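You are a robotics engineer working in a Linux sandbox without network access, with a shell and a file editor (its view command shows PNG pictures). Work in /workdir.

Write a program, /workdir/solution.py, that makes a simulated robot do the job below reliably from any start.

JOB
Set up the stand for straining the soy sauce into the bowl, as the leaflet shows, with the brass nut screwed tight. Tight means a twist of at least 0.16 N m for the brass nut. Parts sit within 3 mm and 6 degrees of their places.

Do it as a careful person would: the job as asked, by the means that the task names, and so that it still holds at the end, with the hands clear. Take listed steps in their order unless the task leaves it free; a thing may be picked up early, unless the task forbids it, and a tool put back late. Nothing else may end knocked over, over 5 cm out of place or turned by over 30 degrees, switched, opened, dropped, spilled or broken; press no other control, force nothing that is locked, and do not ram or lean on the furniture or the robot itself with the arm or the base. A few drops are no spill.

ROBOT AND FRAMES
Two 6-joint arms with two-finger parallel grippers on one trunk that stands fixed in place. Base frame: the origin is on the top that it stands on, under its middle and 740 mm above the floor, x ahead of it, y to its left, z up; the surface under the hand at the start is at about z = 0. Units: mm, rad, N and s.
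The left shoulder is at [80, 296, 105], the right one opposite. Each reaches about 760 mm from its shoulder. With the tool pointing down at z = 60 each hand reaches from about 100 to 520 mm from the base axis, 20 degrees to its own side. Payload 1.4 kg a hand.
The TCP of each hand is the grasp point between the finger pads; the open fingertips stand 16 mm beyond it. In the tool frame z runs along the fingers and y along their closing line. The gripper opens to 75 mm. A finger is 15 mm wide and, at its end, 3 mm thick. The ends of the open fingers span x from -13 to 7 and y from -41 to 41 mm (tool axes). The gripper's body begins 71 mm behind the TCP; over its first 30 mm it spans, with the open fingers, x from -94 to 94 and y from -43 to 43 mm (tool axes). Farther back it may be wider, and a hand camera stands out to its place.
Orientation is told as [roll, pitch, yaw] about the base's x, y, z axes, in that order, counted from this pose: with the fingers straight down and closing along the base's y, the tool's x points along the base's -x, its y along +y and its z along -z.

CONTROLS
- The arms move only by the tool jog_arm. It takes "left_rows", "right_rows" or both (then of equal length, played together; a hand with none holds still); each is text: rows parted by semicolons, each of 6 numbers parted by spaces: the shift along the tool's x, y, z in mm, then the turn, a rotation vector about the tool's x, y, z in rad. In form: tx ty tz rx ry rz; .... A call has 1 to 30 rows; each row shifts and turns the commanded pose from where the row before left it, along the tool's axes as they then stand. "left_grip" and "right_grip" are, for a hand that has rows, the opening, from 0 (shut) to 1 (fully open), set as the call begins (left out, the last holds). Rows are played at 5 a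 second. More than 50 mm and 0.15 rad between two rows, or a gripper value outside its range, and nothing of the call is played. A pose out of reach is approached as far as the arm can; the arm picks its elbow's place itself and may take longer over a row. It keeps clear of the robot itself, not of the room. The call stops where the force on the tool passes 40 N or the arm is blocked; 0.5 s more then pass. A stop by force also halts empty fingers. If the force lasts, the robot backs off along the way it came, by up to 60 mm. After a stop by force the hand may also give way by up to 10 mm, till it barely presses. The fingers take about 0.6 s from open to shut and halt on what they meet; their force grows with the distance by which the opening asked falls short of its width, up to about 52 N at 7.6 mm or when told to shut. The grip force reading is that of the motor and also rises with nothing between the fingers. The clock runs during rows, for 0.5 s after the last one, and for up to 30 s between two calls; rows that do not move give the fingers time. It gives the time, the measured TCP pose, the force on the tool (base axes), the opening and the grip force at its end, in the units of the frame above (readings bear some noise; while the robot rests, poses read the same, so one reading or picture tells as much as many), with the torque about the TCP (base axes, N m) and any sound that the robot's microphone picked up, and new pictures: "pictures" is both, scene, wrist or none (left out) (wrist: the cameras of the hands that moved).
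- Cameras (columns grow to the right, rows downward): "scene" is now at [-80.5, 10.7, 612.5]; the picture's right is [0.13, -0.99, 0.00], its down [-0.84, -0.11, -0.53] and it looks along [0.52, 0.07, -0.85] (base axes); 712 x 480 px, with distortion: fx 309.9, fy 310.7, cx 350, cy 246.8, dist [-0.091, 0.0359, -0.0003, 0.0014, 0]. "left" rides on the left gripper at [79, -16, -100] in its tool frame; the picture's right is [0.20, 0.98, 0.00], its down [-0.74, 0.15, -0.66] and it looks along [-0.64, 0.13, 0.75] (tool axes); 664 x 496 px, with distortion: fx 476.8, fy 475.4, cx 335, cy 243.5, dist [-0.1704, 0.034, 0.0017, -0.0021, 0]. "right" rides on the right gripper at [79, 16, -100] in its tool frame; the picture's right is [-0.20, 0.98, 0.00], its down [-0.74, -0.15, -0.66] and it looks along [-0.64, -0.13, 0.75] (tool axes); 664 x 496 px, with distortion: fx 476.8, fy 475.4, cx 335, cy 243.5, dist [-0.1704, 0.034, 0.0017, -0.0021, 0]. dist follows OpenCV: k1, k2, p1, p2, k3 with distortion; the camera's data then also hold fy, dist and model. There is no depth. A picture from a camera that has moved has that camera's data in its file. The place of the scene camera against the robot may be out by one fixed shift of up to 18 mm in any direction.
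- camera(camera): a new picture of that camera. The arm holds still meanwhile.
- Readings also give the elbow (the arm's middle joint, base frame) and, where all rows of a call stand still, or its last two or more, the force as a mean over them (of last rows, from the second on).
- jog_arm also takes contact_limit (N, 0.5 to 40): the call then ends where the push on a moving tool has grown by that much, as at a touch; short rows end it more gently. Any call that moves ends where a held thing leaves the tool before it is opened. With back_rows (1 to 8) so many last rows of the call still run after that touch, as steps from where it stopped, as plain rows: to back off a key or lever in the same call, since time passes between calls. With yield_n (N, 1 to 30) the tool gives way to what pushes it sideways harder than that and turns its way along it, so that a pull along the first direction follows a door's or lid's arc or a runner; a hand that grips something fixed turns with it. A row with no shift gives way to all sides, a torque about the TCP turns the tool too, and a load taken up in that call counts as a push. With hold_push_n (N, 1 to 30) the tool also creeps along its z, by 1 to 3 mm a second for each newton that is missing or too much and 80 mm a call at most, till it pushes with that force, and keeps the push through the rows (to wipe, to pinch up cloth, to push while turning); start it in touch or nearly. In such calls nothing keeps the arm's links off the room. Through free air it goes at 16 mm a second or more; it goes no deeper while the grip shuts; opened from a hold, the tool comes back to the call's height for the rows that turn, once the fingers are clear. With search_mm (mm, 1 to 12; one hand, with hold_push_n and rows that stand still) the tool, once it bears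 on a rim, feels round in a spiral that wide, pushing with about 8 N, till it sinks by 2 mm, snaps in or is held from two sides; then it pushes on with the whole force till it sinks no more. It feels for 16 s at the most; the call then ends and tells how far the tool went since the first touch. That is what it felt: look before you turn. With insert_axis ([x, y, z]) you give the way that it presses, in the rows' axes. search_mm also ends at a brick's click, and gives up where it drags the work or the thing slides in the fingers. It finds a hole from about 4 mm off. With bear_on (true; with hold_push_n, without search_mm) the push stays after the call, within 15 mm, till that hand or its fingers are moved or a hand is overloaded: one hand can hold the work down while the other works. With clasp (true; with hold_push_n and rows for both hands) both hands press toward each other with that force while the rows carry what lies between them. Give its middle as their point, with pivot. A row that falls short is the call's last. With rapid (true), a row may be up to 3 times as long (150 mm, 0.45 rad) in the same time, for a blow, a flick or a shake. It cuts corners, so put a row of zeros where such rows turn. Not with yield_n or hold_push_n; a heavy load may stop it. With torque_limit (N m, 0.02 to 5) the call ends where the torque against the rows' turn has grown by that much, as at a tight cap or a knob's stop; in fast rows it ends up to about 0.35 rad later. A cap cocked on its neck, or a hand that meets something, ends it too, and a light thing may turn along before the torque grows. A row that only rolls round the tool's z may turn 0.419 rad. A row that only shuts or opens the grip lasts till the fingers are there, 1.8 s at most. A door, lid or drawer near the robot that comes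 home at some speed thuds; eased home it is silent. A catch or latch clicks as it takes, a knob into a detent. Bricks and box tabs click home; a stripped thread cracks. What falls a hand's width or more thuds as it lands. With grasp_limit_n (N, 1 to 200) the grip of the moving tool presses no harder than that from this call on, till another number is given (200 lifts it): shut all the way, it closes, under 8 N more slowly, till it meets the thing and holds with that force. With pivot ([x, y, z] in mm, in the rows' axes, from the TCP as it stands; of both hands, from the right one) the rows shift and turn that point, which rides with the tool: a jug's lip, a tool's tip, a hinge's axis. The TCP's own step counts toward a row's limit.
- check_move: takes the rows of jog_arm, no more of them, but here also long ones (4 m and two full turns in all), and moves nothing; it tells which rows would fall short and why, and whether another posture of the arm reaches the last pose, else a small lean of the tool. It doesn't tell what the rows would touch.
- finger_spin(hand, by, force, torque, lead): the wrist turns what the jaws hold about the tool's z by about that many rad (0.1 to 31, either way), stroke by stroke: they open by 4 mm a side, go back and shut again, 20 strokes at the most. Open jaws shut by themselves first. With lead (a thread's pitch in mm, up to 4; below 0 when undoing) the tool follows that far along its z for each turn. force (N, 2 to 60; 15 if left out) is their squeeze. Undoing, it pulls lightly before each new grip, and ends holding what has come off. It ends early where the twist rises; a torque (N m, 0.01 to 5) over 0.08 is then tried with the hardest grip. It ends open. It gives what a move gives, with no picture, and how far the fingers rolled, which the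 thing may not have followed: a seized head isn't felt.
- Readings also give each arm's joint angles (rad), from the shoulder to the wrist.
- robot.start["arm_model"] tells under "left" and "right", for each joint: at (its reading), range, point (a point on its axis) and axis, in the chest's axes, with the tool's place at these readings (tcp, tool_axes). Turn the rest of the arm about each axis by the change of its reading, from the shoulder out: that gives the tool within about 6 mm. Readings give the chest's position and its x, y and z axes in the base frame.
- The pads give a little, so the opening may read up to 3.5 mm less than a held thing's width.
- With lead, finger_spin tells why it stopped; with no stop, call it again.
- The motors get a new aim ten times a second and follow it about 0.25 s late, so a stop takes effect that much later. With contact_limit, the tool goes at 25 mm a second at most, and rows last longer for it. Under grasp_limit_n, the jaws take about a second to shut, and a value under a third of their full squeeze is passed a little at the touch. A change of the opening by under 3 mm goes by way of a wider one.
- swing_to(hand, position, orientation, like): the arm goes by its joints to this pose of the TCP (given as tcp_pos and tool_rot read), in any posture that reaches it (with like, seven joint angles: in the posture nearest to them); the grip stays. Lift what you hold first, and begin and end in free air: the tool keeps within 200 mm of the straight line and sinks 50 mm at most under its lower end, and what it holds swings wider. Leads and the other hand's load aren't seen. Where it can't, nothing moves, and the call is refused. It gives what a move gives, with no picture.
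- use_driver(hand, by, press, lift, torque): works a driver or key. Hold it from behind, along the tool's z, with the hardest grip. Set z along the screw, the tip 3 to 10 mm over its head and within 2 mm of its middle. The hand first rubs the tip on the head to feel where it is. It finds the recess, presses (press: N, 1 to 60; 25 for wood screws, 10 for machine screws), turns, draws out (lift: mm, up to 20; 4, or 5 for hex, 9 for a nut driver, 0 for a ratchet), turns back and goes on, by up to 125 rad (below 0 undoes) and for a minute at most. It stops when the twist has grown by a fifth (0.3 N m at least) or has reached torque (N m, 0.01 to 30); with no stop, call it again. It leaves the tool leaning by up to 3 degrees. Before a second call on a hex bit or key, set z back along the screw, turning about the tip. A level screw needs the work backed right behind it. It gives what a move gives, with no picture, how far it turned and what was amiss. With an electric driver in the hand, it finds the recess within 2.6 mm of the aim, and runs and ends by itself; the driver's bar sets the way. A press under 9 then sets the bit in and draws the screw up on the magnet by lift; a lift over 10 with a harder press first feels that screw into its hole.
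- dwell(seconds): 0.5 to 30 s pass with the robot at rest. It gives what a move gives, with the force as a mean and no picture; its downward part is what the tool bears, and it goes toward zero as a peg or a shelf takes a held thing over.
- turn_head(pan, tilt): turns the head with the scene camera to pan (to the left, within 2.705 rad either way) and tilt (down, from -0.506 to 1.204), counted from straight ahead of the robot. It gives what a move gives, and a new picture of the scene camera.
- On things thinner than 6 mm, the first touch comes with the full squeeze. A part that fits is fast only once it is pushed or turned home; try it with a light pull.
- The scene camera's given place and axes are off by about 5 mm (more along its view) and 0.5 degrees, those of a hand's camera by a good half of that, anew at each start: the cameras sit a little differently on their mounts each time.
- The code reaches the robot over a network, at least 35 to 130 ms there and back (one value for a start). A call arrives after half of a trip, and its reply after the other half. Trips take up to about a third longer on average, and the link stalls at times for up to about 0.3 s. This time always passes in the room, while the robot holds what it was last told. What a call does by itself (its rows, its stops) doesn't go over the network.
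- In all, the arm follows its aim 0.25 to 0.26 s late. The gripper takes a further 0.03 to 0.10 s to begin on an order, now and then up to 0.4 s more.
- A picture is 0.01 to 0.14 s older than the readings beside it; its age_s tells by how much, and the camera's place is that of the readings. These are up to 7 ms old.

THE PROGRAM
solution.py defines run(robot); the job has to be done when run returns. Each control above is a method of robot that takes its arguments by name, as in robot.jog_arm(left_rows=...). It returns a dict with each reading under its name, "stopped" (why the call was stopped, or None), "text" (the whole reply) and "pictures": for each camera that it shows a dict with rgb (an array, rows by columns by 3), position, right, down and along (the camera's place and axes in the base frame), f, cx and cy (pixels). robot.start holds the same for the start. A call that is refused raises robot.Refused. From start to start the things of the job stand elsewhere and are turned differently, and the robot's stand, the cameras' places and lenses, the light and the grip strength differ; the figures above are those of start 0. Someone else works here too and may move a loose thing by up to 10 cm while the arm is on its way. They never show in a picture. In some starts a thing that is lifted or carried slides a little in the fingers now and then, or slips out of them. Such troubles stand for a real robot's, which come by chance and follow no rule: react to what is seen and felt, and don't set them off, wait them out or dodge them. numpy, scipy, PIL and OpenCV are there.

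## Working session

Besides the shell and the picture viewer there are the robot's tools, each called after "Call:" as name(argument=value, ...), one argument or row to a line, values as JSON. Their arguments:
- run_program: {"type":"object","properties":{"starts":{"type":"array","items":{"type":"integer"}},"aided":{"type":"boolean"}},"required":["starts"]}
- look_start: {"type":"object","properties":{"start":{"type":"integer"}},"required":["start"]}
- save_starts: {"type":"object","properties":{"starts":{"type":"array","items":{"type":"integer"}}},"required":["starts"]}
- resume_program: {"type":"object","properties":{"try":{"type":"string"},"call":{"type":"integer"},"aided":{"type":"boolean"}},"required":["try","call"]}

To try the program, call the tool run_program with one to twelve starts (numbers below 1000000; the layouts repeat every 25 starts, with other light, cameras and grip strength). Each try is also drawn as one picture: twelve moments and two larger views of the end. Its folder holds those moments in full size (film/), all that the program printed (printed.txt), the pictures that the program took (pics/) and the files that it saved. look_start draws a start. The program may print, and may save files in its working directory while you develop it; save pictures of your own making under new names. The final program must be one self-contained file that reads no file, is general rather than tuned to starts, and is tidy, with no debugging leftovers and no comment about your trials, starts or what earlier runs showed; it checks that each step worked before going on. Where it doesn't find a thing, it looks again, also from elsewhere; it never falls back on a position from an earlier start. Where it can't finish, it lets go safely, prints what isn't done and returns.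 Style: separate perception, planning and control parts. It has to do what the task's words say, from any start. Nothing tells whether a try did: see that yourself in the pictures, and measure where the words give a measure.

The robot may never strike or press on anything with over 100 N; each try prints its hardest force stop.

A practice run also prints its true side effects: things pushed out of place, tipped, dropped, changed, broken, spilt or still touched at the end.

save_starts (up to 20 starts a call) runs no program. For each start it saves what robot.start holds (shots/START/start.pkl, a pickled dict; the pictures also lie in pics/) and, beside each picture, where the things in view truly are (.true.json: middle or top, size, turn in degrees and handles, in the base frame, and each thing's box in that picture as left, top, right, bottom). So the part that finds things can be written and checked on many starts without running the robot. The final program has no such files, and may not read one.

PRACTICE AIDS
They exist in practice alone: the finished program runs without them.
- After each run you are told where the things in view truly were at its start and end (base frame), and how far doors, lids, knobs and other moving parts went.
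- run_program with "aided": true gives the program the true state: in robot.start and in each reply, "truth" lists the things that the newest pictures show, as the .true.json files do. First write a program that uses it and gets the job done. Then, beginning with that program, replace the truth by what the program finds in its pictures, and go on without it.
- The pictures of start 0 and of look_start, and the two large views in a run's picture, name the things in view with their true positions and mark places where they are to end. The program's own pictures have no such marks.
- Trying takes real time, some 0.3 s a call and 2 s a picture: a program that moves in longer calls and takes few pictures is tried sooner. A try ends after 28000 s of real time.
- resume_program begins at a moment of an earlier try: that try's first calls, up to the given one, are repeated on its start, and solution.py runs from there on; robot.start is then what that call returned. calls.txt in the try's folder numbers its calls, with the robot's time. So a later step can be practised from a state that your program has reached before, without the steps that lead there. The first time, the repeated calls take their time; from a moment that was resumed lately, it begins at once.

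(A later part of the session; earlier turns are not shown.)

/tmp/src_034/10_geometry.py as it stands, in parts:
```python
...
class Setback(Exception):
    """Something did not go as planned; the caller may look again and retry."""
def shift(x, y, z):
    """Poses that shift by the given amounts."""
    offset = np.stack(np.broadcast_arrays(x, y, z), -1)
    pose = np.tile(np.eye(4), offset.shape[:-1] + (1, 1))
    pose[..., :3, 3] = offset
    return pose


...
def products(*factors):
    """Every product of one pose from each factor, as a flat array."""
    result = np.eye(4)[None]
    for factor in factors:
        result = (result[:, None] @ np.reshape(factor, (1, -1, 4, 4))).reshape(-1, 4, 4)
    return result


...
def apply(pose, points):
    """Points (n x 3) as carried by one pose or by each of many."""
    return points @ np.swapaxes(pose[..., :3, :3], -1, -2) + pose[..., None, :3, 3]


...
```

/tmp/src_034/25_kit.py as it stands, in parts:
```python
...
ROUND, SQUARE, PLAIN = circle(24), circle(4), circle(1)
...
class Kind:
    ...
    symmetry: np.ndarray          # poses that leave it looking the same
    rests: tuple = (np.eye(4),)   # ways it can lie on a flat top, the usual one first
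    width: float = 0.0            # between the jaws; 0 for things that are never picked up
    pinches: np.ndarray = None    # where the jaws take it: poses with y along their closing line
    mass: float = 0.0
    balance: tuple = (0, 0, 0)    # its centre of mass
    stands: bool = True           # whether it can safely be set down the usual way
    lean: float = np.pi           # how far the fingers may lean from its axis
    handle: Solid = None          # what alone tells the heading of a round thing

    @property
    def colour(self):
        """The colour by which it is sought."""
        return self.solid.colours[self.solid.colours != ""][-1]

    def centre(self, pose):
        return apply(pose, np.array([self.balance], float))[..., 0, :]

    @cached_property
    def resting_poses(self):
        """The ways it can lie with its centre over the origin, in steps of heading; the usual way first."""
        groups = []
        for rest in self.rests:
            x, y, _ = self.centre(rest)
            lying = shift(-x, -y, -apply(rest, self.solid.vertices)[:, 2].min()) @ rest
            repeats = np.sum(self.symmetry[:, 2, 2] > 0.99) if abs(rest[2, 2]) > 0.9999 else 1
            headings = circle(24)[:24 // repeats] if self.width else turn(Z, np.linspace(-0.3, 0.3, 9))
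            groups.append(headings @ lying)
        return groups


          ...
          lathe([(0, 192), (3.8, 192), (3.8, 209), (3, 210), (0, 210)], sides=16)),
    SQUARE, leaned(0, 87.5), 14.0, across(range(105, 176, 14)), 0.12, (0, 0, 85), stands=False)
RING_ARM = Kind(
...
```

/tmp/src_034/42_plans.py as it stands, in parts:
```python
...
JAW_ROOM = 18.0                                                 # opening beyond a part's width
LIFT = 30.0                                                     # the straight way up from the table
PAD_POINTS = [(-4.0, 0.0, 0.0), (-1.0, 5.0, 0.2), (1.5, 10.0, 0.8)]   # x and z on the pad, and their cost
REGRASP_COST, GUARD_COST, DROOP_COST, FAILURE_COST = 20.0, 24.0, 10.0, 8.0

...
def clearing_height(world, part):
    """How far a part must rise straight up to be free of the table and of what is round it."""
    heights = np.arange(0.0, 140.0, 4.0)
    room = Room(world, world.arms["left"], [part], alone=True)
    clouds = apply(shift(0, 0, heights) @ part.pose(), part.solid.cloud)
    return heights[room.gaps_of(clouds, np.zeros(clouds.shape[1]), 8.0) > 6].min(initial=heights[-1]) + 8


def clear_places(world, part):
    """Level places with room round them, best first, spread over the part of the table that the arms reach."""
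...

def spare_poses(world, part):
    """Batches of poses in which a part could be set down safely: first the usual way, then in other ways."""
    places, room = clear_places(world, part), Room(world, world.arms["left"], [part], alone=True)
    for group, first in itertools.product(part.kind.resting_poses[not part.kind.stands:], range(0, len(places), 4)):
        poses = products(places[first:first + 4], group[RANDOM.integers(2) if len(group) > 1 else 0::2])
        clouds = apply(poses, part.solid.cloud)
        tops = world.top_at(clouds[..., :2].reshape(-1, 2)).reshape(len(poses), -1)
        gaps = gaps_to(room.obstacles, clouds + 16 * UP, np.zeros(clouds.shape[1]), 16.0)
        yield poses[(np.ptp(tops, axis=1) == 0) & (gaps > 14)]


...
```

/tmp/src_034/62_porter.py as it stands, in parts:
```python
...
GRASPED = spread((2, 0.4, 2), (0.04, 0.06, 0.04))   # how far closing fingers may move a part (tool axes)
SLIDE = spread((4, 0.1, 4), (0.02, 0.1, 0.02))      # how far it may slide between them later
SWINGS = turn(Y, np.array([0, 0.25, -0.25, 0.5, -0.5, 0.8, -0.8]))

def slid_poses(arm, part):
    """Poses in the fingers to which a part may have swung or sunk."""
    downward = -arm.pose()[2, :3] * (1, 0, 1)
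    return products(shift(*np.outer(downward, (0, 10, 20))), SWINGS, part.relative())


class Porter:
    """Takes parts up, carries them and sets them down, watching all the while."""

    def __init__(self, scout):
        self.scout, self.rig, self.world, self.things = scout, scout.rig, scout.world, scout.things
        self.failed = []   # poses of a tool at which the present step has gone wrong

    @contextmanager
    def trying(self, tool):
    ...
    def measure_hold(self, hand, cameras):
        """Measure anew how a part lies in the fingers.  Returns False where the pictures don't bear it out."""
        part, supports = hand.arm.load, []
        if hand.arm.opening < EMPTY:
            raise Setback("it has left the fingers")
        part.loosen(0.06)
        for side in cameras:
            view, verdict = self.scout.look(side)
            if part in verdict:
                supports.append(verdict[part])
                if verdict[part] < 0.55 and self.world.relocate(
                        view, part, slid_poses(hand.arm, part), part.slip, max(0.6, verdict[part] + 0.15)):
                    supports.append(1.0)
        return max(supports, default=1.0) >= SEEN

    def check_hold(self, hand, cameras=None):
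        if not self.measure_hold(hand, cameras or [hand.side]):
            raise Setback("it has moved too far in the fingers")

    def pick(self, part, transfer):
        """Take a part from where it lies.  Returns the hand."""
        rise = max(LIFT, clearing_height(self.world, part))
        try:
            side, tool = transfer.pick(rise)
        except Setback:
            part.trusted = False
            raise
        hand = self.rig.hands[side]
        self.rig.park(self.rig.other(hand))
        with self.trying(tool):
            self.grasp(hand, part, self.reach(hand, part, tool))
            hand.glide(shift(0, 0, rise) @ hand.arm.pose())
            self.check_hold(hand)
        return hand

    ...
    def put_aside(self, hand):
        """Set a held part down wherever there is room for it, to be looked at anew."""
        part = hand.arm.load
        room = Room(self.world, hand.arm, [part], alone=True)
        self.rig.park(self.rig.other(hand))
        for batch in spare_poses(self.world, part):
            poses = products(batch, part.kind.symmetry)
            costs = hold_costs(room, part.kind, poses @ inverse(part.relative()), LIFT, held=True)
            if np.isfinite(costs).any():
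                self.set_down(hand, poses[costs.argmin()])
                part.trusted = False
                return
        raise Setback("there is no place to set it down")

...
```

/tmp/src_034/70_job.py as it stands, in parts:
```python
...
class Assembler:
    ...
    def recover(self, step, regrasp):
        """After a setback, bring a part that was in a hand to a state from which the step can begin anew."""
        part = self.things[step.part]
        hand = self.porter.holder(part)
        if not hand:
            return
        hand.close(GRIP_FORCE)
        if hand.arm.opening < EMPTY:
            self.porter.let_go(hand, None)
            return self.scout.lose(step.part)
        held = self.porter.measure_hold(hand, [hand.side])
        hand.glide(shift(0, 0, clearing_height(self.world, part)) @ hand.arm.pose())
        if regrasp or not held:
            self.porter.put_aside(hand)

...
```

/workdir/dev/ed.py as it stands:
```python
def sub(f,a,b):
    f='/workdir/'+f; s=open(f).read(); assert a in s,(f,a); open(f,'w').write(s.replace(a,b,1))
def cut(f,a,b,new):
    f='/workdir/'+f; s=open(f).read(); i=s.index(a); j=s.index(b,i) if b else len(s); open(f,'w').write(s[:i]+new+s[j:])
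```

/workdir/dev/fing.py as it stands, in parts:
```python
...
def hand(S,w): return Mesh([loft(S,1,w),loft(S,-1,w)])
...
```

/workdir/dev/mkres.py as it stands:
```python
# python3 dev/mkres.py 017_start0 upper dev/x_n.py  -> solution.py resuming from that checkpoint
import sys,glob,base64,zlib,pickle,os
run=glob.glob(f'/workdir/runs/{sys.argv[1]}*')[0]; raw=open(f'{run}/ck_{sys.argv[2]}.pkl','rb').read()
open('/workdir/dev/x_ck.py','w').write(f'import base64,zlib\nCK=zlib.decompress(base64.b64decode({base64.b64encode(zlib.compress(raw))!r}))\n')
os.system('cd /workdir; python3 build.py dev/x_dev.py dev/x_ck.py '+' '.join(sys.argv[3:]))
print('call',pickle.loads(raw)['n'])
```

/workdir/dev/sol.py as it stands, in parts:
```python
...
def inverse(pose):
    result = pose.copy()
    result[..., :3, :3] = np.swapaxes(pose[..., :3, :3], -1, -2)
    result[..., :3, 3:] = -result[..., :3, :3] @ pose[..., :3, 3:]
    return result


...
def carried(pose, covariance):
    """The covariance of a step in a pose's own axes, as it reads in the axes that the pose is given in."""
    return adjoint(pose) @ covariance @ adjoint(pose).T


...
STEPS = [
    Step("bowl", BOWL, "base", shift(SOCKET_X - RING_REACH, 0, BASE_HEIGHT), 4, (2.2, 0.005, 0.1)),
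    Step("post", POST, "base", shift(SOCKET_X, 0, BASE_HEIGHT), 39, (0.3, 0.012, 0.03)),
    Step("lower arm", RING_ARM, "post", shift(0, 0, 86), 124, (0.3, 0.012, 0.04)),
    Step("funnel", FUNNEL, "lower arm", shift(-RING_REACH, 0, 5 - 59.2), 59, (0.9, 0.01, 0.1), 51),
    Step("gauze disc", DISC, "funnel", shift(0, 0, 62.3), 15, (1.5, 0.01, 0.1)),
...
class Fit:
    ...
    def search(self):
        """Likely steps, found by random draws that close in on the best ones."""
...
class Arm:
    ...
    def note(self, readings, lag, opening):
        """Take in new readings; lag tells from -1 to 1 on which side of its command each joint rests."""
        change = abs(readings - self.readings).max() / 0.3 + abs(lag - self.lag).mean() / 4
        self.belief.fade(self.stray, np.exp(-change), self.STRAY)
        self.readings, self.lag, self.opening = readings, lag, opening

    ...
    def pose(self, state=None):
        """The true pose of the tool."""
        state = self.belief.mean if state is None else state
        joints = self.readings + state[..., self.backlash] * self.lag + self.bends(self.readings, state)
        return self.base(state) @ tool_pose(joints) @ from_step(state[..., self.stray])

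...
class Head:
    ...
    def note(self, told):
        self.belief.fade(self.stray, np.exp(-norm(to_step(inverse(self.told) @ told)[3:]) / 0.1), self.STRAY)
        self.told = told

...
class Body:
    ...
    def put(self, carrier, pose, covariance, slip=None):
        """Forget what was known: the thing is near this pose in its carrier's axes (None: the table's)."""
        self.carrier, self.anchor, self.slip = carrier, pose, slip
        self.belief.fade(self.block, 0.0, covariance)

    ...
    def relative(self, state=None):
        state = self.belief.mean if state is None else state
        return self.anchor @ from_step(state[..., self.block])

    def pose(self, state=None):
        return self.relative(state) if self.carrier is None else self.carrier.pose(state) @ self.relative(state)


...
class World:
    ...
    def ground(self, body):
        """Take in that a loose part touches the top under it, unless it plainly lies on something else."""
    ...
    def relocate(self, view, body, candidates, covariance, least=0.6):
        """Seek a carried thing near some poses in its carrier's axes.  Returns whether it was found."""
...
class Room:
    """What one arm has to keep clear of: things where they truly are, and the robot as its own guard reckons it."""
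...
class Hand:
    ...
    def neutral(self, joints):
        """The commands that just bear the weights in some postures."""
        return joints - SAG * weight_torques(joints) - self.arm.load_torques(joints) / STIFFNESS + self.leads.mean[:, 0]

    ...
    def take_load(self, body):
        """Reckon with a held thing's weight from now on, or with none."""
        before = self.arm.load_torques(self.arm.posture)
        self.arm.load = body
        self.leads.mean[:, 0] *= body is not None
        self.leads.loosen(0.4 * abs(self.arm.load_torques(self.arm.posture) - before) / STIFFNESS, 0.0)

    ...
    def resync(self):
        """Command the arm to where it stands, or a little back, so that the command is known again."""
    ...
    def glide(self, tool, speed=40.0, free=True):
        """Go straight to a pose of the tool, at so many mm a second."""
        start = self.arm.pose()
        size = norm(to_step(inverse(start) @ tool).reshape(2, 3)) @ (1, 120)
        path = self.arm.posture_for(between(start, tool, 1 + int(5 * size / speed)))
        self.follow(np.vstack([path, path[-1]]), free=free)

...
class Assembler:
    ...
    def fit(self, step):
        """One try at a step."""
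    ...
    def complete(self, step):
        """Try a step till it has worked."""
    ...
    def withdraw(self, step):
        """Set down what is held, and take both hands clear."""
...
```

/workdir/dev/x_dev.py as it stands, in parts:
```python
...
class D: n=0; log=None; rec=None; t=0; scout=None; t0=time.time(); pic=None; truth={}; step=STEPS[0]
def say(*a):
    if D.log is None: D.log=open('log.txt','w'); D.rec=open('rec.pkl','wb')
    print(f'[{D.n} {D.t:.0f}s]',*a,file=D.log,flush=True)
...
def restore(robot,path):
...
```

```bash
cd /workdir; cp dev/final_034.py solution.py; cat runs/036_start616/log.txt | cut -c1-240; cat src/64_fitting.py; sed -n '/^class Room/,$p' src/40_room.py
```

```text
[0 0s] start
[76 0s] restored
[76 0s] tcp [  1.6  -1.3 129.5] [ 0.7 -0.  -0.7]
[76 0s] CHECKPOINT held 76
[77 0s] 0 0.6701195366288306 92 [  2.8  -0.2 136.1]
[77 0s] 5 0.6588809541377967 95 [  3.1  -0.1 138. ]
[77 0s] 10 0.6540620387471405 99 [  3.   -0.2 138.3]
[77 0s] 15 0.727193994576735 102 [  3.4  -0.2 144.9]
[77 0s] 20 0.7947778693117394 93 [  3.1  -0.2 148.9]
[77 0s] 25 0.8276433073056741 93 [  3.6  -0.1 159.2]
[77 0s] 30 0.8619576748156378 103 [  1.7  -0.4 169.2]
[77 0s] 35 0.8727154694284943 103 [  5.1   0.1 169.2]
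[77 0s] 40 0.8356430373958992 105 [  3.   -0.2 168.4]
[77 0s] 45 0.8892253014457259 101 [  5.2   0.1 169.2]
[77 0s] 50 0.8760845828563241 103 [  5.    0.1 169.2]
[77 0s] 55 0.7094935855593696 94 [  4.4  -0.2 188.8]
[78 0s] SLIP post
[78 0s]   reg (78, 'left') [-0. -0. -0.  0.  0.  0.] 0.4s post:0.67  held [ 6.   0.2  3.4 14.5 43.2 11.3]
[78 0s] hold post True tcp [  2.7  -0.2 136.3] z [0.78, 0.01, -0.63] | off [117.9 164.8  22.1] [46.9 -1. ] yaw -28
# =============================================================================
# The job: fitting a part
# =============================================================================

HOVER = 14.0   # the height over the mouth of a seat to which a part is carried
NUDGES = [(0, 0), (0, 0), (1.5, 0), (-1.5, 0), (0, 1.5), (0, -1.5)]
LIGHT_PUSHES, FIRM_PUSHES = (0.8, 2.5), (2.5, 4.5, 7.0)


class Insertion:
    """Lowers a held part onto its seat, under the eyes of the other hand's camera."""

    def __init__(self, porter, hand, step, pose):
        self.porter, self.hand, self.step = porter, hand, step
        self.part, self.host = hand.arm.load, porter.things[step.host]
        self.seat = inverse(self.host.pose()) @ pose
        self.cameras = [hand.side]
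        self.last_drop = np.clip(0.3 * step.travel, 2.2, 6.0)   # where a fingertip meets the stand first

    def tool_at(self, height, nudge=(0, 0)):
        return self.host.pose() @ shift(*nudge, height) @ self.seat @ inverse(self.part.relative())

    @property
    def tip(self):
        """The middle of the edge that touches first, in tool axes."""
        return (self.part.relative() @ inverse(self.seat) @ self.step.bearing)[:3, 3]

    @property
    def place(self):
        """Where that point is from its place on the seat, in the host's axes."""
        return (inverse(self.host.pose()) @ self.hand.arm.pose() @ shift(*self.tip) - self.step.bearing)[:3, 3]

    @property
    def height(self):
        return self.place[2]

    def ahead(self):
        """Poses of the tool that the other arm has to leave free."""
        return [self.tool_at(self.step.travel / 2), self.tool_at(0), self.tool_at(0) @ shift(0, 0, -STAND_OFF)]

    def watch(self):
        self.porter.check_hold(self.hand, self.cameras)

    def approach(self):
        """Carry the part over its seat, and have it looked at there from two sides."""
        self.porter.carry(self.hand, self.tool_at(self.step.travel + HOVER) @ self.part.relative())
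        self.watch()
        witness, arm = self.porter.rig.other(self.hand), self.hand.arm
        mouth = (self.host.pose() @ self.step.bearing)[:3, 3] + self.step.travel * UP
        unlike = [arm.pose()[:3, 1]]
        witness.set_opening(FULL_OPENING)
        for _ in range(2):
            found = self.porter.scout.aim(mouth, 220.0, 0.3, unlike, [witness], self.ahead())
            self.cameras = [self.hand.side] + [witness.side] * bool(found)
            self.porter.measure_hold(self.hand, self.cameras[1:])
            unlike = [witness.arm.camera()[:3, 2], arm.camera()[:3, 2]]

    def line_up(self, nudge):
        """Bring the part just over the mouth of its seat, again and again till it comes to rest in line."""
        if self.height < self.step.travel + 2:
            self.hand.glide(self.tool_at(self.step.travel + 8), 25.0, free=False)
        for height in (8.0, 4.0, 4.0, 4.0):
            self.hand.swoop(self.tool_at(self.step.travel + height, nudge), self.tip, 10.0)
            self.watch()
            if height < 5 and norm(self.place[:2] - nudge) < 0.6 + 0.3 * self.step.play[0]:
                return

    def ease_to(self, height, slack, pushes):
        """Ease the part down where it has stuck short of a height.  Returns whether it got within some slack of it."""
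        self.watch()
        for push in pushes:
            if self.height < height + slack:
                break
            self.wiggle(self.tool_at(max(self.height - 2, height)), push)
            self.watch()
            if self.height > height + slack + 4:
                self.hand.glide(self.tool_at(max(self.height - 20, height)), 20.0, free=False)
        return self.height < height + slack

    def lower_to(self, height, slack, pushes):
        self.hand.glide(self.tool_at(height), 10.0 + 0.6 * abs(self.height - height), free=False)
        return self.ease_to(height, slack, pushes)

    def wiggle(self, tool, push):
        """Bear down gently while feeling round in a widening and narrowing spiral, and twisting a little."""
        phases = np.arange(1, 25) / 24
        radii, angles = 3.0 * np.sin(np.pi * phases) ** 0.7, 6 * np.pi * phases
        tip = shift(*(tool @ shift(*self.tip))[:3, 3])
        twist = 0.0 if self.part.kind.symmetry is ROUND else 0.05
        twists = tip @ turn(Z, twist * np.sin(4 * np.pi * phases)) @ inverse(tip)
        tools = shift(radii * np.cos(angles), radii * np.sin(angles), 0) @ twists @ tool
        self.hand.follow(self.hand.arm.posture_for(tools), force=-push * UP, free=False)
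        self.hand.relax()

    def enter(self, nudge):
        """Go just into the mouth.  Returns whether the part went in."""
        depth = min(7.0, 0.5 * self.step.travel)
        self.hand.swoop(self.tool_at(self.step.travel - depth, nudge), self.tip, depth + 8, free=False)
        return self.ease_to(self.step.travel - depth, max(depth - 3.5, 2.0), LIGHT_PUSHES)

    def drive_home(self):
        """Go by stages to a little beyond the seat.  Returns whether the part got there, or near enough to settle."""
        stages = np.linspace(self.height, 0, 2 + int(self.height / 45))[1:-1]
        if not all(self.lower_to(height, 12.0, FIRM_PUSHES) for height in stages):
            return False
        return self.lower_to(-1.0, 2.5, FIRM_PUSHES[:2]) or self.ease_to(-1.0, 1 + self.last_drop, FIRM_PUSHES[1:])

    def run(self):
        self.approach()
        for nudge in NUDGES:
            self.line_up(nudge)
            if self.enter(nudge) and (self.step.thread or self.drive_home()):
                return self.porter.let_go(self.hand, self.host)
        raise Setback("it would not go onto its seat")
class Room:
    """What one arm has to keep clear of: things where they truly are, and the robot as its own guard reckons it."""

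    def __init__(self, world, arm, skip=(), alone=False, ahead=()):
        """Some things may be skipped; the other arm may count as parked, or as going on to more poses of its tool."""
        self.arm, self.base, self.bends = arm, arm.base(), arm.bends(arm.posture)
        self.doubt = 24.0 * 0.3 ** arm.looks
        other = next(each for each in world.arms.values() if each is not arm)
        feet = [shift(*foot[:2, 3], 0) for foot in ARM_FEET.values()]
        mast = [Obstacle.of_capsule(*capsule) for capsule in MAST]
        self.obstacles = mast + [Obstacle.of_solid(FOOT, foot) for foot in feet]
        self.obstacles += [Obstacle.of_solid(body.solid, body.pose(), 0 if body.trusted else 8) for body in world.bodies
                           if body not in skip and body.carrier not in world.arms.values()]
        self.guarded = [Obstacle.of_solid(GUARDED_FOOT, foot, GUARD_MARGIN) for foot in feet]
        self.guarded += [Obstacle.of_solid(GUARDED_MAST, np.eye(4), GUARD_MARGIN), mast[1]]
        for posture in [PARKED] if alone else [other.posture, *map(other.posture_for, ahead)]:
            links = other.links(posture)
            self.obstacles += arm_obstacles(other, links, ARM_MARGIN)
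            self.guarded += arm_obstacles(other, ARM_FEET[other.side] @ link_poses(posture), GUARD_MARGIN)
            if other.load and not alone:
                self.obstacles.append(Obstacle.of_solid(other.load.solid, links[5] @ WRIST_TO_TOOL @ other.load.relative()))

    def postures(self, tools):
        return solve_joints(inverse(self.base) @ tools) - self.bends

    def tools(self, postures):
        return self.base @ tool_pose(postures + self.bends)

    def droops(self, tools):
        """How far the tool truly is, at some poses, from where the motors tell it to be."""
        return norm((tools - ARM_FEET[self.arm.side] @ tool_pose(self.postures(tools)))[..., :3, 3])

    def gaps_of(self, points, radii, enough):
        """For each set of spheres, the gap to the table or the nearest obstacle."""
        gaps = gaps_to(self.obstacles, points, radii, enough + self.doubt)
        return np.minimum(gaps, (points[..., 2] - radii).min(1)) - self.doubt

    def gaps(self, postures, opening, cargo=np.zeros((0, 3)), enough=12.0):
        """The gap that the arm, its hand and some carried points (tool axes) leave in each posture."""
        if len(postures) > 600:
            return np.concatenate([self.gaps(chunk, opening, cargo, enough) for chunk in np.array_split(postures, 2)])
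        links = self.base @ link_poses(postures + self.bends)
        points, radii = arm_spheres(self.arm.side, links, opening)
        moving = np.r_[LINK_INDEX > 1, np.ones(len(radii) - len(LINK_INDEX), bool)]
        gaps = self.gaps_of(np.concatenate([points[:, moving], apply(links[:, 5] @ WRIST_TO_TOOL, cargo)], 1),
                            np.r_[radii[moving], np.zeros(len(cargo))], enough)
        return np.minimum(gaps, self.guard_gaps(postures, opening, enough))

    def guard_gaps(self, postures, opening, enough):
        """The gap that each posture leaves to where the robot would stop the arm."""
        links = ARM_FEET[self.arm.side] @ link_poses(postures)
        points, radii = arm_spheres(self.arm.side, links, opening)
        hand = np.array([index for index in range(len(LINK_RADII), len(radii)) if radii[index] > 5 or index % 3 == 0])
        own = segment_distance(points[:, hand], links[:, 1, None, :3, 3], links[:, 2, None, :3, 3]) - radii[hand]
        moving = np.r_[np.nonzero(LINK_INDEX > 1)[0], hand]
        return np.minimum(gaps_to(self.guarded, points[:, moving], radii[moving], enough), own.min(1) - GUARDED_ARM)

    def route(self, goal):
        """Corners of a short joint path to a posture, found in a road map whose edges are checked on demand."""
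        arm, start = self.arm, self.arm.posture
        cargo = apply(arm.load.relative(), arm.load.solid.cloud) if arm.load else np.zeros((0, 3))

        def gaps(postures):
            return self.gaps(postures, arm.opening, cargo, ROUTE_GAP)

        ends = np.array([start, goal])
        end_gaps, end_marks = gaps(ends) - 2.5, self.marks(ends)

        def is_free(postures):
            away = norm(self.marks(postures)[:, None] - end_marks).max(2)
            return gaps(postures) >= np.minimum((end_gaps + 0.12 * np.maximum(away - 15, 0)).min(1), ROUTE_GAP - 0.1)

        def edge_is_free(a, b):
            length = norm(np.diff(self.marks(np.linspace(a, b, 6)), axis=0)).max(1).sum()
            return is_free(np.linspace(a, b, 2 + int(length / 7))).all()

        if edge_is_free(start, goal):
            return ends
        for count in (60, 0, 200):
            nodes = self.waypoints(ends, count)
            nodes = np.vstack([ends, nodes[is_free(nodes)]])
            marks = self.marks(nodes)
            lengths = norm(marks[:, None] - marks).mean(2) + 40 * norm(nodes[:, None] - nodes) + 30
            lengths[0, 1] = lengths[1, 0] = np.inf
            checked = np.zeros(lengths.shape, bool)
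            for _ in range(200 + 2 * count):
                total, previous = dijkstra(lengths, indices=1, return_predecessors=True)
                if not np.isfinite(total[0]):
                    break
                path = [0]
                while path[-1] != 1:
                    path.append(previous[path[-1]])
                for a, b in zip(path, path[1:]):
                    if not (checked[a, b] or edge_is_free(nodes[a], nodes[b])):
                        lengths[a, b] = lengths[b, a] = np.inf
                        break
                    checked[a, b] = checked[b, a] = True
                else:
                    return nodes[path]
        raise Setback(f"no free route for the {arm.side} arm")

    def marks(self, postures):
        return apply(self.tools(postures), HAND_MARKS)

    def waypoints(self, ends, count):
        """Postures that may lead round obstacles: the ends backed off or raised, and others between them."""
        tools = self.tools(ends)
        eased = [shift(0, 0, rise) @ tools @ shift(0, 0, -back) for rise in (0, 40, 90, 160) for back in (0, 50, 110)]
        eased = self.postures(np.concatenate(eased[1:]))
        eased = np.vstack([eased[np.isfinite(strain(eased))], PARKED, [(end[0], *PARKED[1:]) for end in ends]])
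        pairs = np.vstack([ends, eased])[RANDOM.integers(len(eased) + 2, size=(2, count))]
        mixed = pairs[0] + (pairs[1] - pairs[0]) * RANDOM.random((count, 1)) + RANDOM.normal(size=(count, 6)) * 0.18
        return np.vstack([eased, np.clip(mixed, JOINT_REACH_LOW, JOINT_REACH_HIGH)])
```

```bash
cd /workdir; cat dev/ed.py; sed -n '/^class Body/,/^def /p' src/34_belief.py; grep -n "def resting_spread" -A12 src/*.py; grep -n "def products" -A8 src/*.py; sed -n 80,200p src/60_scout.py; python3 - <<'E'
import re,glob,collections,numpy as np
S=collections.defaultdict(list)
for f in glob.glob('runs/03[025]_*/log.txt'):
    L=open(f).read().split('\n'); step=None
    for i,l in enumerate(L):
        m=re.search(r'===== (.*)',l)
        if m: step=m[1]
        if ' held ' in l and 'reg' in l and step:
            m=re.search(re.escape(step[:7])+r':([\d.]+)',l)
            n=len(re.findall(r':\d\.\d\d',l))
            if m: S[step,n==1].append(float(m[1]))
for k,v in sorted(S.items()): print(k,len(v),np.round(np.percentile(v,[0,2,10,25,50,75]),2))
E
```

```text
def sub(f,a,b):
    f='/workdir/'+f; s=open(f).read(); assert a in s,(f,a); open(f,'w').write(s.replace(a,b,1))
def cut(f,a,b,new):
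    f='/workdir/'+f; s=open(f).read(); i=s.index(a); j=s.index(b,i) if b else len(s); open(f,'w').write(s[:i]+new+s[j:])
class Body:
    """A thing on the table, in a hand, or seated on another thing."""

    def __init__(self, belief, kind):
        self.belief, self.kind, self.solid = belief, kind, kind.solid
        self.block = belief.add(np.eye(6))
        self.carrier, self.anchor = None, np.eye(4)
        self.slip = None   # the covariance of a sudden move on its carrier
        self.trusted = False

    @property
    def is_loose(self):
        """Whether it is a part that is neither held nor seated."""
        return self.carrier is None and self.kind.width > 0

    def put(self, carrier, pose, covariance, slip=None):
        """Forget what was known: the thing is near this pose in its carrier's axes (None: the table's)."""
        self.carrier, self.anchor, self.slip = carrier, pose, slip
        self.belief.fade(self.block, 0.0, covariance)

    def loosen(self, share=1.0):
        """Allow for a share of a slip."""
        self.belief.covariance[self.block, self.block] += share ** 2 * self.slip

    def relative(self, state=None):
        state = self.belief.mean if state is None else state
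        return self.anchor @ from_step(state[..., self.block])

    def pose(self, state=None):
        return self.relative(state) if self.carrier is None else self.carrier.pose(state) @ self.relative(state)
src/38_find.py:18:def resting_spread(kind, pose):
src/38_find.py-19-    """How far a sighted thing may be from its resting pose: loose parts can lie tilted on an edge."""
src/38_find.py-20-    upright = spread((4, 4, 3), (0.1, 0.1, 0.12)) if kind.width else spread((8, 8, 0.3), (0.002, 0.002, 0.04))
src/38_find.py-21-    middle = apply(pose, kind.solid.middle[None])[0]
src/38_find.py-22-    return carried(inverse(pose) @ shift(*middle), upright)
src/38_find.py-23-
src/38_find.py-24-
src/38_find.py-25-def facing_patches(view, solid, pose):
src/38_find.py-26-    """Pixels of a solid's coloured patches that face the camera, by colour."""
src/38_find.py-27-    points, normals, colours, _ = solid.patches
src/38_find.py-28-    seen = apply(pose, points)
src/38_find.py-29-    keep = ((normals @ pose[:3, :3].T * unit(seen)).sum(1) < -0.25) & view.shows(seen)
src/38_find.py-30-    keep[keep] = ~solid.hides(pose, seen[keep])
src/10_geometry.py:37:def products(*factors):
src/10_geometry.py-38-    """Every product of one pose from each factor, as a flat array."""
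src/10_geometry.py-39-    result = np.eye(4)[None]
src/10_geometry.py-40-    for factor in factors:
src/10_geometry.py-41-        result = (result[:, None] @ np.reshape(factor, (1, -1, 4, 4))).reshape(-1, 4, 4)
src/10_geometry.py-42-    return result
src/10_geometry.py-43-
src/10_geometry.py-44-
src/10_geometry.py-45-def inverse(pose):
        """Find the landmarks and the larger obstacles.  Returns the head's pictures."""
        for tilt in (1.0, 0.85, 1.15):
            views = self.scene_views(tilt)
            for name, kind in FURNITURE.items():
                skip = [self.things.get(name)]
                if kind is LEAFLET:
                    spot = self.things["base"].pose()[:2, 3] + (250, -170)
                    sighting = sight(self.world, clearest_view(views, spot, 200), kind, spot, 150, skip)
                else:
                    sighting = find(self.world, views, kind, skip)
                self.note(name, kind, sighting.pose).trusted = kind.solid in FLAT_SOLIDS and sighting.score > 0.6
            landmarks = [body for body in self.world.bodies if body.solid in FLAT_SOLIDS]
            if all(body.trusted for body in landmarks):
                for view in views:
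                    self.world.register(view, landmarks)
                self.world.table_depth = table_spots(self.world, views)
                return views
        raise Setback("the base and the two boards were not all found")

    def doubtful(self):
        """The parts that have only been seen from afar, or are not where they were."""
        return {name: body for name, body in self.things.items() if body.kind.width and not body.trusted}

    def clear_doubts(self, needed):
        """Look closely at all doubtful parts and search for those that are missing, at any rate for the needed one."""
        for name in sorted(self.doubtful(), key=lambda name: self.things[name].pose()[1, 3]):
            if not self.things[name].trusted:
                self.inspect(name)
        for name, body in self.doubtful().items():
            if not body.trusted:
                self.seek(name, thorough=body is needed)
        if not needed.trusted:
            raise Setback("it was not found")

    def confirm(self, view, name, spot, reach):
        """Trust a part if a close picture shows it plainly near a spot.  Returns the sighting's score.

        A missing part that looks much like it is trusted instead if it fits better.
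        """
        doubtful, kind = self.doubtful(), self.things[name].kind
        rivals = {name: kind} | {other: body.kind for other, body in doubtful.items()
                                 if body.kind.colour == kind.colour and body.kind is not kind and body.kind is not POST}
        sightings = {other: sight(self.world, view, rival, spot, reach, doubtful.values()) for other, rival in rivals.items()}
        winner = max(sightings, key=sightings.get)
        if sightings[winner].score > SURE:
            if winner != name:
                x, y, _ = rivals[winner].centre(self.things[winner].pose())
                self.note(name, kind, shift(x, y, 0) @ kind.resting_poses[0][0])
            body = self.note(winner, rivals[winner], sightings[winner].pose)
            body.trusted = self.world.register(view, [body]).get(body, 0.0) >= SEEN and self.world.orient(view, body)
        return sightings[name].score

    def inspect(self, name):
        """Look closely where a part is believed to be, and again from elsewhere while it seems to be near."""
        body, unlike = self.things[name], []
        for _ in range(3):
            spot = body.kind.centre(body.pose())
            hand = self.aim(spot, 200 + 1.2 * body.solid.radius, 0.75, unlike)
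            if not hand:
                break
            view = self.look(hand.side)[0]
            unlike.append(view.source.camera()[:3, 2])
            score = self.confirm(view, name, spot[:2], 25.0)
            for other, neighbour in self.doubtful().items():
                centre = neighbour.kind.centre(neighbour.pose())
                seen = apply(inverse(view.source.camera()), centre[None])
                if (other != name and not neighbour.trusted and norm(seen[0]) < 380 and unit(seen[0])[2] > 0.88
                        and view.shows(seen)[0]):
                    self.confirm(view, other, centre[:2], 25.0)
            if body.trusted:
                break
            sighting = find(self.world, [view], body.kind, self.doubtful().values())
            if sighting.score > max(score, LIKELY):
                self.note(name, body.kind, sighting.pose)
            elif score < LIKELY:
                break
        return body.trusted

    def leads(self, name, thorough):
        """Sightings of a missing part: from the head, and if thorough from the hands all over the table."""
        kind, vain = self.things[name].kind, []
        last_seen = kind.centre(self.things[name].pose())[:2]
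        for tilt in (1.0, 1.15)[:1 + thorough]:
            views = self.scene_views(tilt)
            for _ in range(3):
                sighting = find(self.world, views, kind, self.doubtful().values(), vain)
                if sighting.score > 0:
                    vain.append(kind.centre(sighting.pose)[:2])
                    yield sighting
        for spot in sweep_spots(self.world, last_seen) if thorough else ():
            hand = self.aim(np.r_[spot, 20], 340.0, 0.9)
            if hand:
                sighting = find(self.world, [self.look(hand.side)[0]], kind, self.doubtful().values())
                if sighting.score > LIKELY:
                    yield sighting

    def seek(self, name, thorough):
        """Follow up leads till a part is found."""
        body = self.things[name]
        for sighting in self.leads(name, thorough):
            self.note(name, body.kind, sighting.pose)
            if self.inspect(name):
                return
('basket', False) 311 [0.19 0.56 0.71 0.81 0.86 0.91]
('basket', True) 5 [0.8  0.8  0.82 0.86 0.89 0.91]
('bowl', False) 334 [0.59 0.63 0.69 0.72 0.76 0.8 ]
('cup', False) 378 [0.48 0.53 0.6  0.65 0.73 0.81]
('cup', True) 4 [0.52 0.52 0.53 0.55 0.57 0.58]
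('funnel', False) 374 [0.52 0.57 0.62 0.66 0.73 0.79]
('funnel', True) 9 [0.65 0.66 0.7  0.74 0.79 0.82]
('gauze disc', False) 306 [0.17 0.44 0.65 0.72 0.77 0.82]
('gauze disc', True) 6 [0.61 0.62 0.64 0.68 0.72 0.78]
('lower arm', False) 342 [0.6  0.65 0.73 0.77 0.82 0.87]
('lower arm', True) 149 [0.55 0.61 0.66 0.75 0.85 0.91]
('nut', False) 303 [0.56 0.62 0.67 0.72 0.78 0.85]
('nut', True) 1 [0.88 0.88 0.88 0.88 0.88 0.88]
('post', False) 216 [0.52 0.55 0.64 0.69 0.78 0.83]
('post', True) 216 [0.52 0.77 0.83 0.87 0.89 0.92]
('spacer', False) 390 [0.62 0.73 0.78 0.84 0.88 0.92]
('spacer', True) 4 [0.79 0.79 0.8  0.83 0.86 0.9 ]
('upper arm', False) 288 [0.52 0.59 0.7  0.77 0.81 0.85]
('upper arm', True) 148 [0.57 0.58 0.64 0.74 0.82 0.87]
```

```bash
cd /workdir; grep -E "reg .* [0-9.]+s post:0\.([0-6][0-9]|7[0-7])  held" runs/0*/log.txt | cut -c1-200 | head -40; grep -h "RELOCATE post" runs/0*/log.txt | head -20
```

```text
runs/024_start109/log.txt:[106 223s]   reg (106, 'right') [-0. -0.  0. -0. -0. -0.] 0.3s post:0.58  held [ 0.   0.  -0.   4.1 -0.1  1.9]
runs/028_start216/log.txt:[103 250s]   reg (103, 'left') [-0.  -0.3 -0.1 -0.4 -0.1  0.3] 1.8s post:0.76  held [-0.6  0.1 -0.8 -2.3 -9.  -3.8]
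runs/028_start216/log.txt:[106 254s]   reg (106, 'left') [-0.  -0.  -0.1 -0.6 -0.1 -0.1] 1.2s post:0.75  held [-0.8  0.2 -0.8 -2.4 -3.6 -4.5]
runs/028_start216/log.txt:[109 260s]   reg (109, 'left') [-0.   0.  -0.1 -0.2 -0.  -0. ] 1.4s post:0.76  held [-0.8  0.2 -0.8 -2.6 -4.3 -4.9]
runs/028_start222/log.txt:[108 262s]   reg (108, 'left') [-0.2  0.1  0.2 -0.1  0.2 -0.9] 1.4s post:0.76  held [ 1.  -0.1 -0.4  3.   3.   1.3]
runs/028_start222/log.txt:[111 266s]   reg (111, 'left') [-0.   0.1  0.1  0.3 -0.2  0. ] 1.2s post:0.76  held [ 0.8 -0.1 -0.2  2.2  0.3  1.6]
runs/028_start222/log.txt:[114 271s]   reg (114, 'left') [ 0.  -0.   0.  -0.1 -0.1 -0.1] 0.7s post:0.77  held [ 0.9 -0.1 -0.2  1.8  1.2  1.5]
runs/028_start222/log.txt:[123 284s]   reg (123, 'left') [ 0. -0. -0.  0. -0.  0.] 0.9s post:0.75  held [-0.8 -0.   1.1 -3.6 57.7 -5.4]
runs/030_start416/log.txt:[95 251s]   reg (95, 'left') [ 0. -0. -0. -0. -0. -0.] 3.0s post:0.73  held [ -1.3   0.5   1.2 -38.6  77.6 -41.8]
runs/030_start416/log.txt:[97 256s]   reg (97, 'left') [-0. -0. -0. -0.  0. -0.] 2.0s post:0.77  held [ -1.8   0.6   2.4 -40.3  92.2 -42.9]
runs/030_start416/log.txt:[104 274s]   reg (104, 'left') [ 0.  -0.1 -0.   0.4 -0.5  0.3] 2.3s post:0.71  held [  0.    0.2  -3.4 -38.6  -6.6 -37.4]
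runs/030_start416/log.txt:[117 297s]   reg (117, 'left') [ 0.  -0.   0.1 -0.2  0.   0.1] 1.2s post:0.52  held [ -1.4   0.7   2.  -42.9 170.3 -28.4]
runs/030_start416/log.txt:[121 309s]   reg (121, 'left') [ 0.1  0.2 -0.4  0.6 -0.6 -0. ] 3.4s post:0.74  held [ -1.4   0.3  -2.5 -31.1 120.6 -34.4]
runs/036_start616/log.txt:[78 0s]   reg (78, 'left') [-0. -0. -0.  0.  0.  0.] 0.4s post:0.67  held [ 6.   0.2  3.4 14.5 43.2 11.3]
[126 284s] RELOCATE post False [0. 0. 0. 0. 0. 0.]
[101 230s] RELOCATE post False [0. 0. 0. 0. 0. 0.]
[103 240s] RELOCATE post False [-0.  0.  0.  0.  0.  0.]
[103 218s] RELOCATE post False [0. 0. 0. 0. 0. 0.]
[106 223s] RELOCATE post True [  2.2   0.5  -2.8   2.5 -14.    0.9]
[112 233s] RELOCATE post False [0. 0. 0. 0. 0. 0.]
[115 239s] RELOCATE post False [0. 0. 0. 0. 0. 0.]
[124 260s] RELOCATE post False [0. 0. 0. 0. 0. 0.]
[113 241s] RELOCATE post False [ 0. -0.  0.  0.  0.  0.]
[108 237s] RELOCATE post False [0. 0. 0. 0. 0. 0.]
[102 263s] RELOCATE post False [0. 0. 0. 0. 0. 0.]
[105 272s] RELOCATE post False [0. 0. 0. 0. 0. 0.]
[104 267s] RELOCATE post False [0. 0. 0. 0. 0. 0.]
[113 277s] RELOCATE post False [0. 0. 0. 0. 0. 0.]
[123 297s] RELOCATE post False [0. 0. 0. 0. 0. 0.]
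[108 253s] RELOCATE post False [0. 0. 0. 0. 0. 0.]
[117 297s] RELOCATE post False [0. 0. 0. 0. 0. 0.]
```

```bash
cd /workdir/dev; python3 - <<'E'
from ed import *
sub('src/25_kit.py','''    handle: Solid = None          # what alone tells the heading of a round thing
''','''    handle: Solid = None          # what alone tells the heading of a round thing
    shaft: float = 0.0            # the length along which it looks the same, so that a slide hardly shows
''')
sub('src/25_kit.py','''    @cached_property
    def resting_poses(self):''','''    def bottom(self, pose):
        return apply(pose, self.solid.vertices)[:, 2].min()

    def grounded(self, pose):
        """A pose shifted so that the centre is over the origin and the lowest point on the ground."""
        x, y, _ = self.centre(pose)
        return shift(-x, -y, -self.bottom(pose)) @ pose

    @cached_property
    def resting_poses(self):''')
sub('src/25_kit.py','''            x, y, _ = self.centre(rest)
            lying = shift(-x, -y, -apply(rest, self.solid.vertices)[:, 2].min()) @ rest
''','')
sub('src/25_kit.py','groups.append(headings @ lying)','groups.append(headings @ self.grounded(rest))')
sub('src/25_kit.py','(0, 0, 85), stands=False)','(0, 0, 85), stands=False, shaft=103.0)')
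sub('src/42_plans.py','''def spare_poses(world, part):
    """Batches of poses in which a part could be set down safely: first the usual way, then in other ways."""
    places, room = clear_places(world, part), Room(world, world.arms["left"], [part], alone=True)
    for group, first in itertools.product(part.kind.resting_poses[not part.kind.stands:], range(0, len(places), 4)):
''','''def spare_poses(world, part, last_resort=()):
    """Batches of poses in which a part could be set down: the usual way, its other safe ways, then any given ones."""
    places, room = clear_places(world, part), Room(world, world.arms["left"], [part], alone=True)
    groups = [*part.kind.resting_poses[not part.kind.stands:], *last_resort]
    for group, first in itertools.product(groups, range(0, len(places), 4)):
''')
sub('src/42_plans.py','''LIFT = 30.0                                                     # the straight way up from the table
''','''LIFT = 30.0                                                     # the straight way up from the table
SPARE_RISE = 8.0                                                # how much more a part rises than frees it
''')
sub('src/42_plans.py','.min(initial=heights[-1]) + 8','.min(initial=heights[-1]) + SPARE_RISE')
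cut('src/62_porter.py','def slid_poses','class Porter','''def slid_poses(arm, part):
    """Poses in the fingers to which a part may have swung or sunk, or slid along its shaft."""
    downward = -arm.pose()[2, :3] * (1, 0, 1)
    return np.concatenate([products(shift(*np.outer(downward, (0, 10, 20))), SWINGS, part.relative()),
                           part.relative() @ shift(0, 0, np.arange(-part.kind.shaft, part.kind.shaft, 10))])


''')
sub('src/62_porter.py','''                if verdict[part] < 0.55 and self.world.relocate(
                        view, part, slid_poses(hand.arm, part), part.slip, max(0.6, verdict[part] + 0.15)):
''','''                convincing = 0.8 if part.kind.shaft and side == hand.side else 0.55
                if verdict[part] < convincing and self.world.relocate(
                        view, part, slid_poses(hand.arm, part), part.slip, max(0.6, verdict[part] + 0.12)):
''')
sub('src/62_porter.py','''    def pick(self, part, transfer):''','''    def lift(self, hand, rise):
        """Raise a held part straight up, and further if it has sunk in the fingers and is not yet free.

        Returns False where the pictures don't bear out its hold.
        """
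        part = hand.arm.load
        goal = part.kind.bottom(part.pose()) + rise
        for _ in range(3):
            hand.glide(shift(0, 0, rise) @ hand.arm.pose())
            held = self.measure_hold(hand, [hand.side])
            rise = min(goal - part.kind.bottom(part.pose()), clearing_height(self.world, part))
            if rise <= SPARE_RISE:
                return held
        raise Setback("it does not come free")

    def pick(self, part, transfer):''')
sub('src/62_porter.py','''            hand.glide(shift(0, 0, rise) @ hand.arm.pose())
            self.check_hold(hand)
        return hand''','''            if not self.lift(hand, rise):
                raise Setback("it has moved too far in the fingers")
        return hand''')
sub('src/62_porter.py','''        """Set a held part down wherever there is room for it, to be looked at anew."""''','''        """Set a held part down wherever there is room for it, if need be just as it hangs, to be looked at anew."""''')
sub('src/62_porter.py','for batch in spare_poses(self.world, part):','for batch in spare_poses(self.world, part, [ROUND @ part.kind.grounded(part.pose())]):')
sub('src/70_job.py','''        held = self.porter.measure_hold(hand, [hand.side])
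        hand.glide(shift(0, 0, clearing_height(self.world, part)) @ hand.arm.pose())
        if regrasp or not held:
''','''        self.porter.measure_hold(hand, [hand.side])
        if not self.porter.lift(hand, clearing_height(self.world, part)) or regrasp:
''')
E
cd ..; grep -n "check_hold" src/*.py; grep -n "def shift" -A8 src/10_geometry.py; cat src/66_screwing.py
```

```text
src/62_porter.py:76:    def check_hold(self, hand, cameras=None):
src/64_fitting.py:42:        self.porter.check_hold(self.hand, self.cameras)
14:def shift(x, y, z):
15-    """Poses that shift by the given amounts."""
16-    offset = np.stack(np.broadcast_arrays(x, y, z), -1)
17-    pose = np.tile(np.eye(4), offset.shape[:-1] + (1, 1))
18-    pose[..., :3, 3] = offset
19-    return pose
20-
21-
22-def turn(axis, angle):
# =============================================================================
# The job: screwing the nut tight
# =============================================================================

TIGHT = 0.22          # N m; the task asks for 0.16
HARDEST_GRIP = 52.0
SEATED = 1.5          # the height under which the nut counts as down on its seat
STROKES, PATIENCE = 90, 12   # in all, and in a row without headway


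class Screwing:
    """Turns a nut that hangs on its stud down in strokes, with a new grip for each, till it is tight."""

    def __init__(self, scout, step):
        self.scout, self.rig, self.step = scout, scout.rig, step
        self.nut, self.post = scout.things[step.part], scout.things[step.host]
        side, self.grip, self.headings = best_stroke(scout.world, self.nut, self.post.pose() @ step.seat)
        self.hand = self.rig.hands[side]

    @property
    def height(self):
        return (self.nut.relative() - self.step.seat)[2, 3]

    def tools(self, headings):
        return self.post.pose() @ shift(0, 0, self.height) @ self.step.seat @ turn(Z, headings) @ self.grip

    def watch(self, doubt):
        """See how high the nut is on the stud, allowing for some mm of doubt."""
        self.nut.put(self.post, shift(0, 0, self.height) @ self.step.seat, spread((0.4, 0.4, doubt), 0.03))
        self.nut.trusted = True
        if self.scout.look(self.hand.side)[1].get(self.nut, 0.0) < SEEN:
            self.scout.lose(self.step.part)
            raise Setback("it is not seen on the stud")

    def sweep(self, headings, **options):
        self.hand.follow(self.hand.arm.posture_for(self.tools(np.r_[headings, headings[-1]])), **options)

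    def stroke(self, force, limit, push):
        """Grip, turn clockwise, open and go back.  Returns whether the twist grew to a limit."""
        hand, resisted = self.hand, False
        hand.trim(self.tools(self.headings[0]), np.zeros(3), 2.0, tries=2)
        hand.close(force)
        try:
            if abs(hand.arm.opening - NUT.width) < 4:
                self.sweep(self.headings, force=-push * UP, free=False, torque_limit=limit)
                hand.relax()
        except Setback as stop:
            resisted = "torque" in str(stop)
        hand.set_opening(opening_for(NUT))
        reached = norm(to_step(inverse(hand.arm.pose()) @ self.tools(self.headings))[:, 3:]).argmin()
        self.sweep(self.headings[reached::-1])
        return resisted

    def turn_down(self):
        """Make strokes till three have met a tight twist with the nut on its seat.

        A twist that is felt higher up comes from the joints' friction, and the limit is raised above it.
        On the seat, fingers that feel none have slid round the nut, and they grip harder.
        """
        force, limit, heights, tight = GRIP_FORCE, TIGHT, [self.height], 0
        while tight < 3:
            idle = sum(height < self.height + 0.5 for height in heights)
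            if idle > PATIENCE or len(heights) > STROKES:
                raise Setback(f"it does not get tight; it is {self.height:.1f} mm over its seat")
            resisted = self.stroke(force, limit, push=3.0 if idle > 4 else 1.0)
            self.watch(1.0)
            if resisted and self.height < SEATED:
                tight += 1
            elif resisted:
                limit = min(limit + 0.02, 2 * TIGHT)
            elif heights[-1] < SEATED:
                force = min(force + 3, HARDEST_GRIP)
            heights.append(self.height)

    def run(self):
        hand = self.hand
        self.rig.park(self.rig.other(hand))
        hand.set_opening(opening_for(NUT))
        self.rig.go(hand, hand.arm.posture_for(self.tools(self.headings[0]) @ shift(0, 0, -STAND_OFF)))
        self.watch(3.0)
        hand.glide(self.tools(self.headings[0]))
        try:
            self.watch(1.0)
            self.turn_down()
        finally:
            hand.glide(hand.arm.pose() @ shift(0, 0, -STAND_OFF), 70.0)
```

```bash
cd /workdir/dev; python3 - <<'E'
from ed import *
cut('src/62_porter.py','    def check_hold','    def lift','')
sub('src/64_fitting.py','''        self.porter.check_hold(self.hand, self.cameras)
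''','''        if not self.porter.measure_hold(self.hand, self.cameras):
            raise Setback("it has moved too far in the fingers")
''')
E
cat > x_s.py <<'E'
def RUN(robot):
    A=restore(robot,CK)
    for h in A.rig.hands.values(): h.note(A.rig.reply); h.command=h.neutral(h.arm.readings); h.way=np.zeros(6)
    hand=A.rig.hands['left']; post=A.things['post']; D.step=STEPS[1]
    relative=inverse(shift(0,0,-40.5)@hand.arm.pose())@post.pose()
    g=inverse(relative)
    relative=shift(0,-relative[1,3]-(relative[1,2]*g[2,3]),0)@relative
    post.put(hand.arm,relative,carried(inverse(relative),GRASPED),carried(inverse(relative),SLIDE)); hand.take_load(post)
    hand.resync()
    try:
        if MODE==1:
            say('LIFT ->',A.porter.lift(hand,0.1)); A.fit(STEPS[1])
        else: A.complete(STEPS[1])
    except Setback as s: print('Stopped',s)
    A.withdraw(STEPS[1])
E
echo MODE=1 > x_f.py; cd ..; python3 dev/mkres.py 035_start616 bowl dev/x_f.py dev/x_s.py
```

```text
call 76
```

Call:
resume_program(
  try="034_start616",
  call=86,
)

```text
start 616: the program ran to its end; ended at 240 s after 42 calls; force stops 0; side effects: none; picture: runs/037_start616/film.png
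truly, at the start (base frame, mm): catch bowl middle [354.0, -318.0, 29.0], turned 116.0 degrees; square post middle [400.0, 185.0, 113.0], turned -90.0 degrees; ring arm middle [313.0, 355.0, 30.0], turned -90.0 degrees; steel funnel middle [415.0, -170.0, 47.0], turned 17.0 degrees; gauze disc middle [297.0, -109.0, 24.0], turned 163.0 degrees; red spacer middle [190.0, 226.0, 18.0], turned 139.0 degrees; ring arm middle [313.0, 265.0, 30.0], turned -90.0 degrees; strainer cup middle [125.0, -106.0, 22.0], turned 139.0 degrees; seed basket middle [221.0, -230.0, 25.0], turned -19.0 degrees; brass nut middle [274.0, 146.0, 17.0], turned -43.0 degrees; green board middle [315.0, 270.0, 17.0], turned -90.0 degrees; blue board middle [315.0, -230.0, 16.0], turned -90.0 degrees; blue straining cloth middle [541.0, 282.0, 15.0]; teal t-shirt middle [387.0, -485.0, 41.0]; straining stand leaflet middle [570.0, -154.0, 133.0], turned -89.0 degrees; washing tub middle [395.0, -490.0, 35.0], turned 0.0 degrees
truly, at the end (base frame, mm): catch bowl middle [276.0, 20.0, 41.0], turned -172.0 degrees; square post middle [380.0, 20.0, 125.0], turned -180.0 degrees; ring arm middle [313.0, 355.0, 30.0], turned -90.0 degrees; steel funnel middle [415.0, -170.0, 47.0], turned 17.0 degrees; gauze disc middle [297.0, -109.0, 24.0], turned 163.0 degrees; red spacer middle [190.0, 226.0, 18.0], turned 139.0 degrees; ring arm middle [313.0, 265.0, 30.0], turned -90.0 degrees; strainer cup middle [125.0, -106.0, 22.0], turned 139.0 degrees; seed basket middle [221.0, -230.0, 25.0], turned -19.0 degrees; brass nut middle [274.0, 146.0, 17.0], turned -43.0 degrees; green board middle [315.0, 270.0, 17.0], turned -90.0 degrees
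end 118 calls 240s real 172s
```

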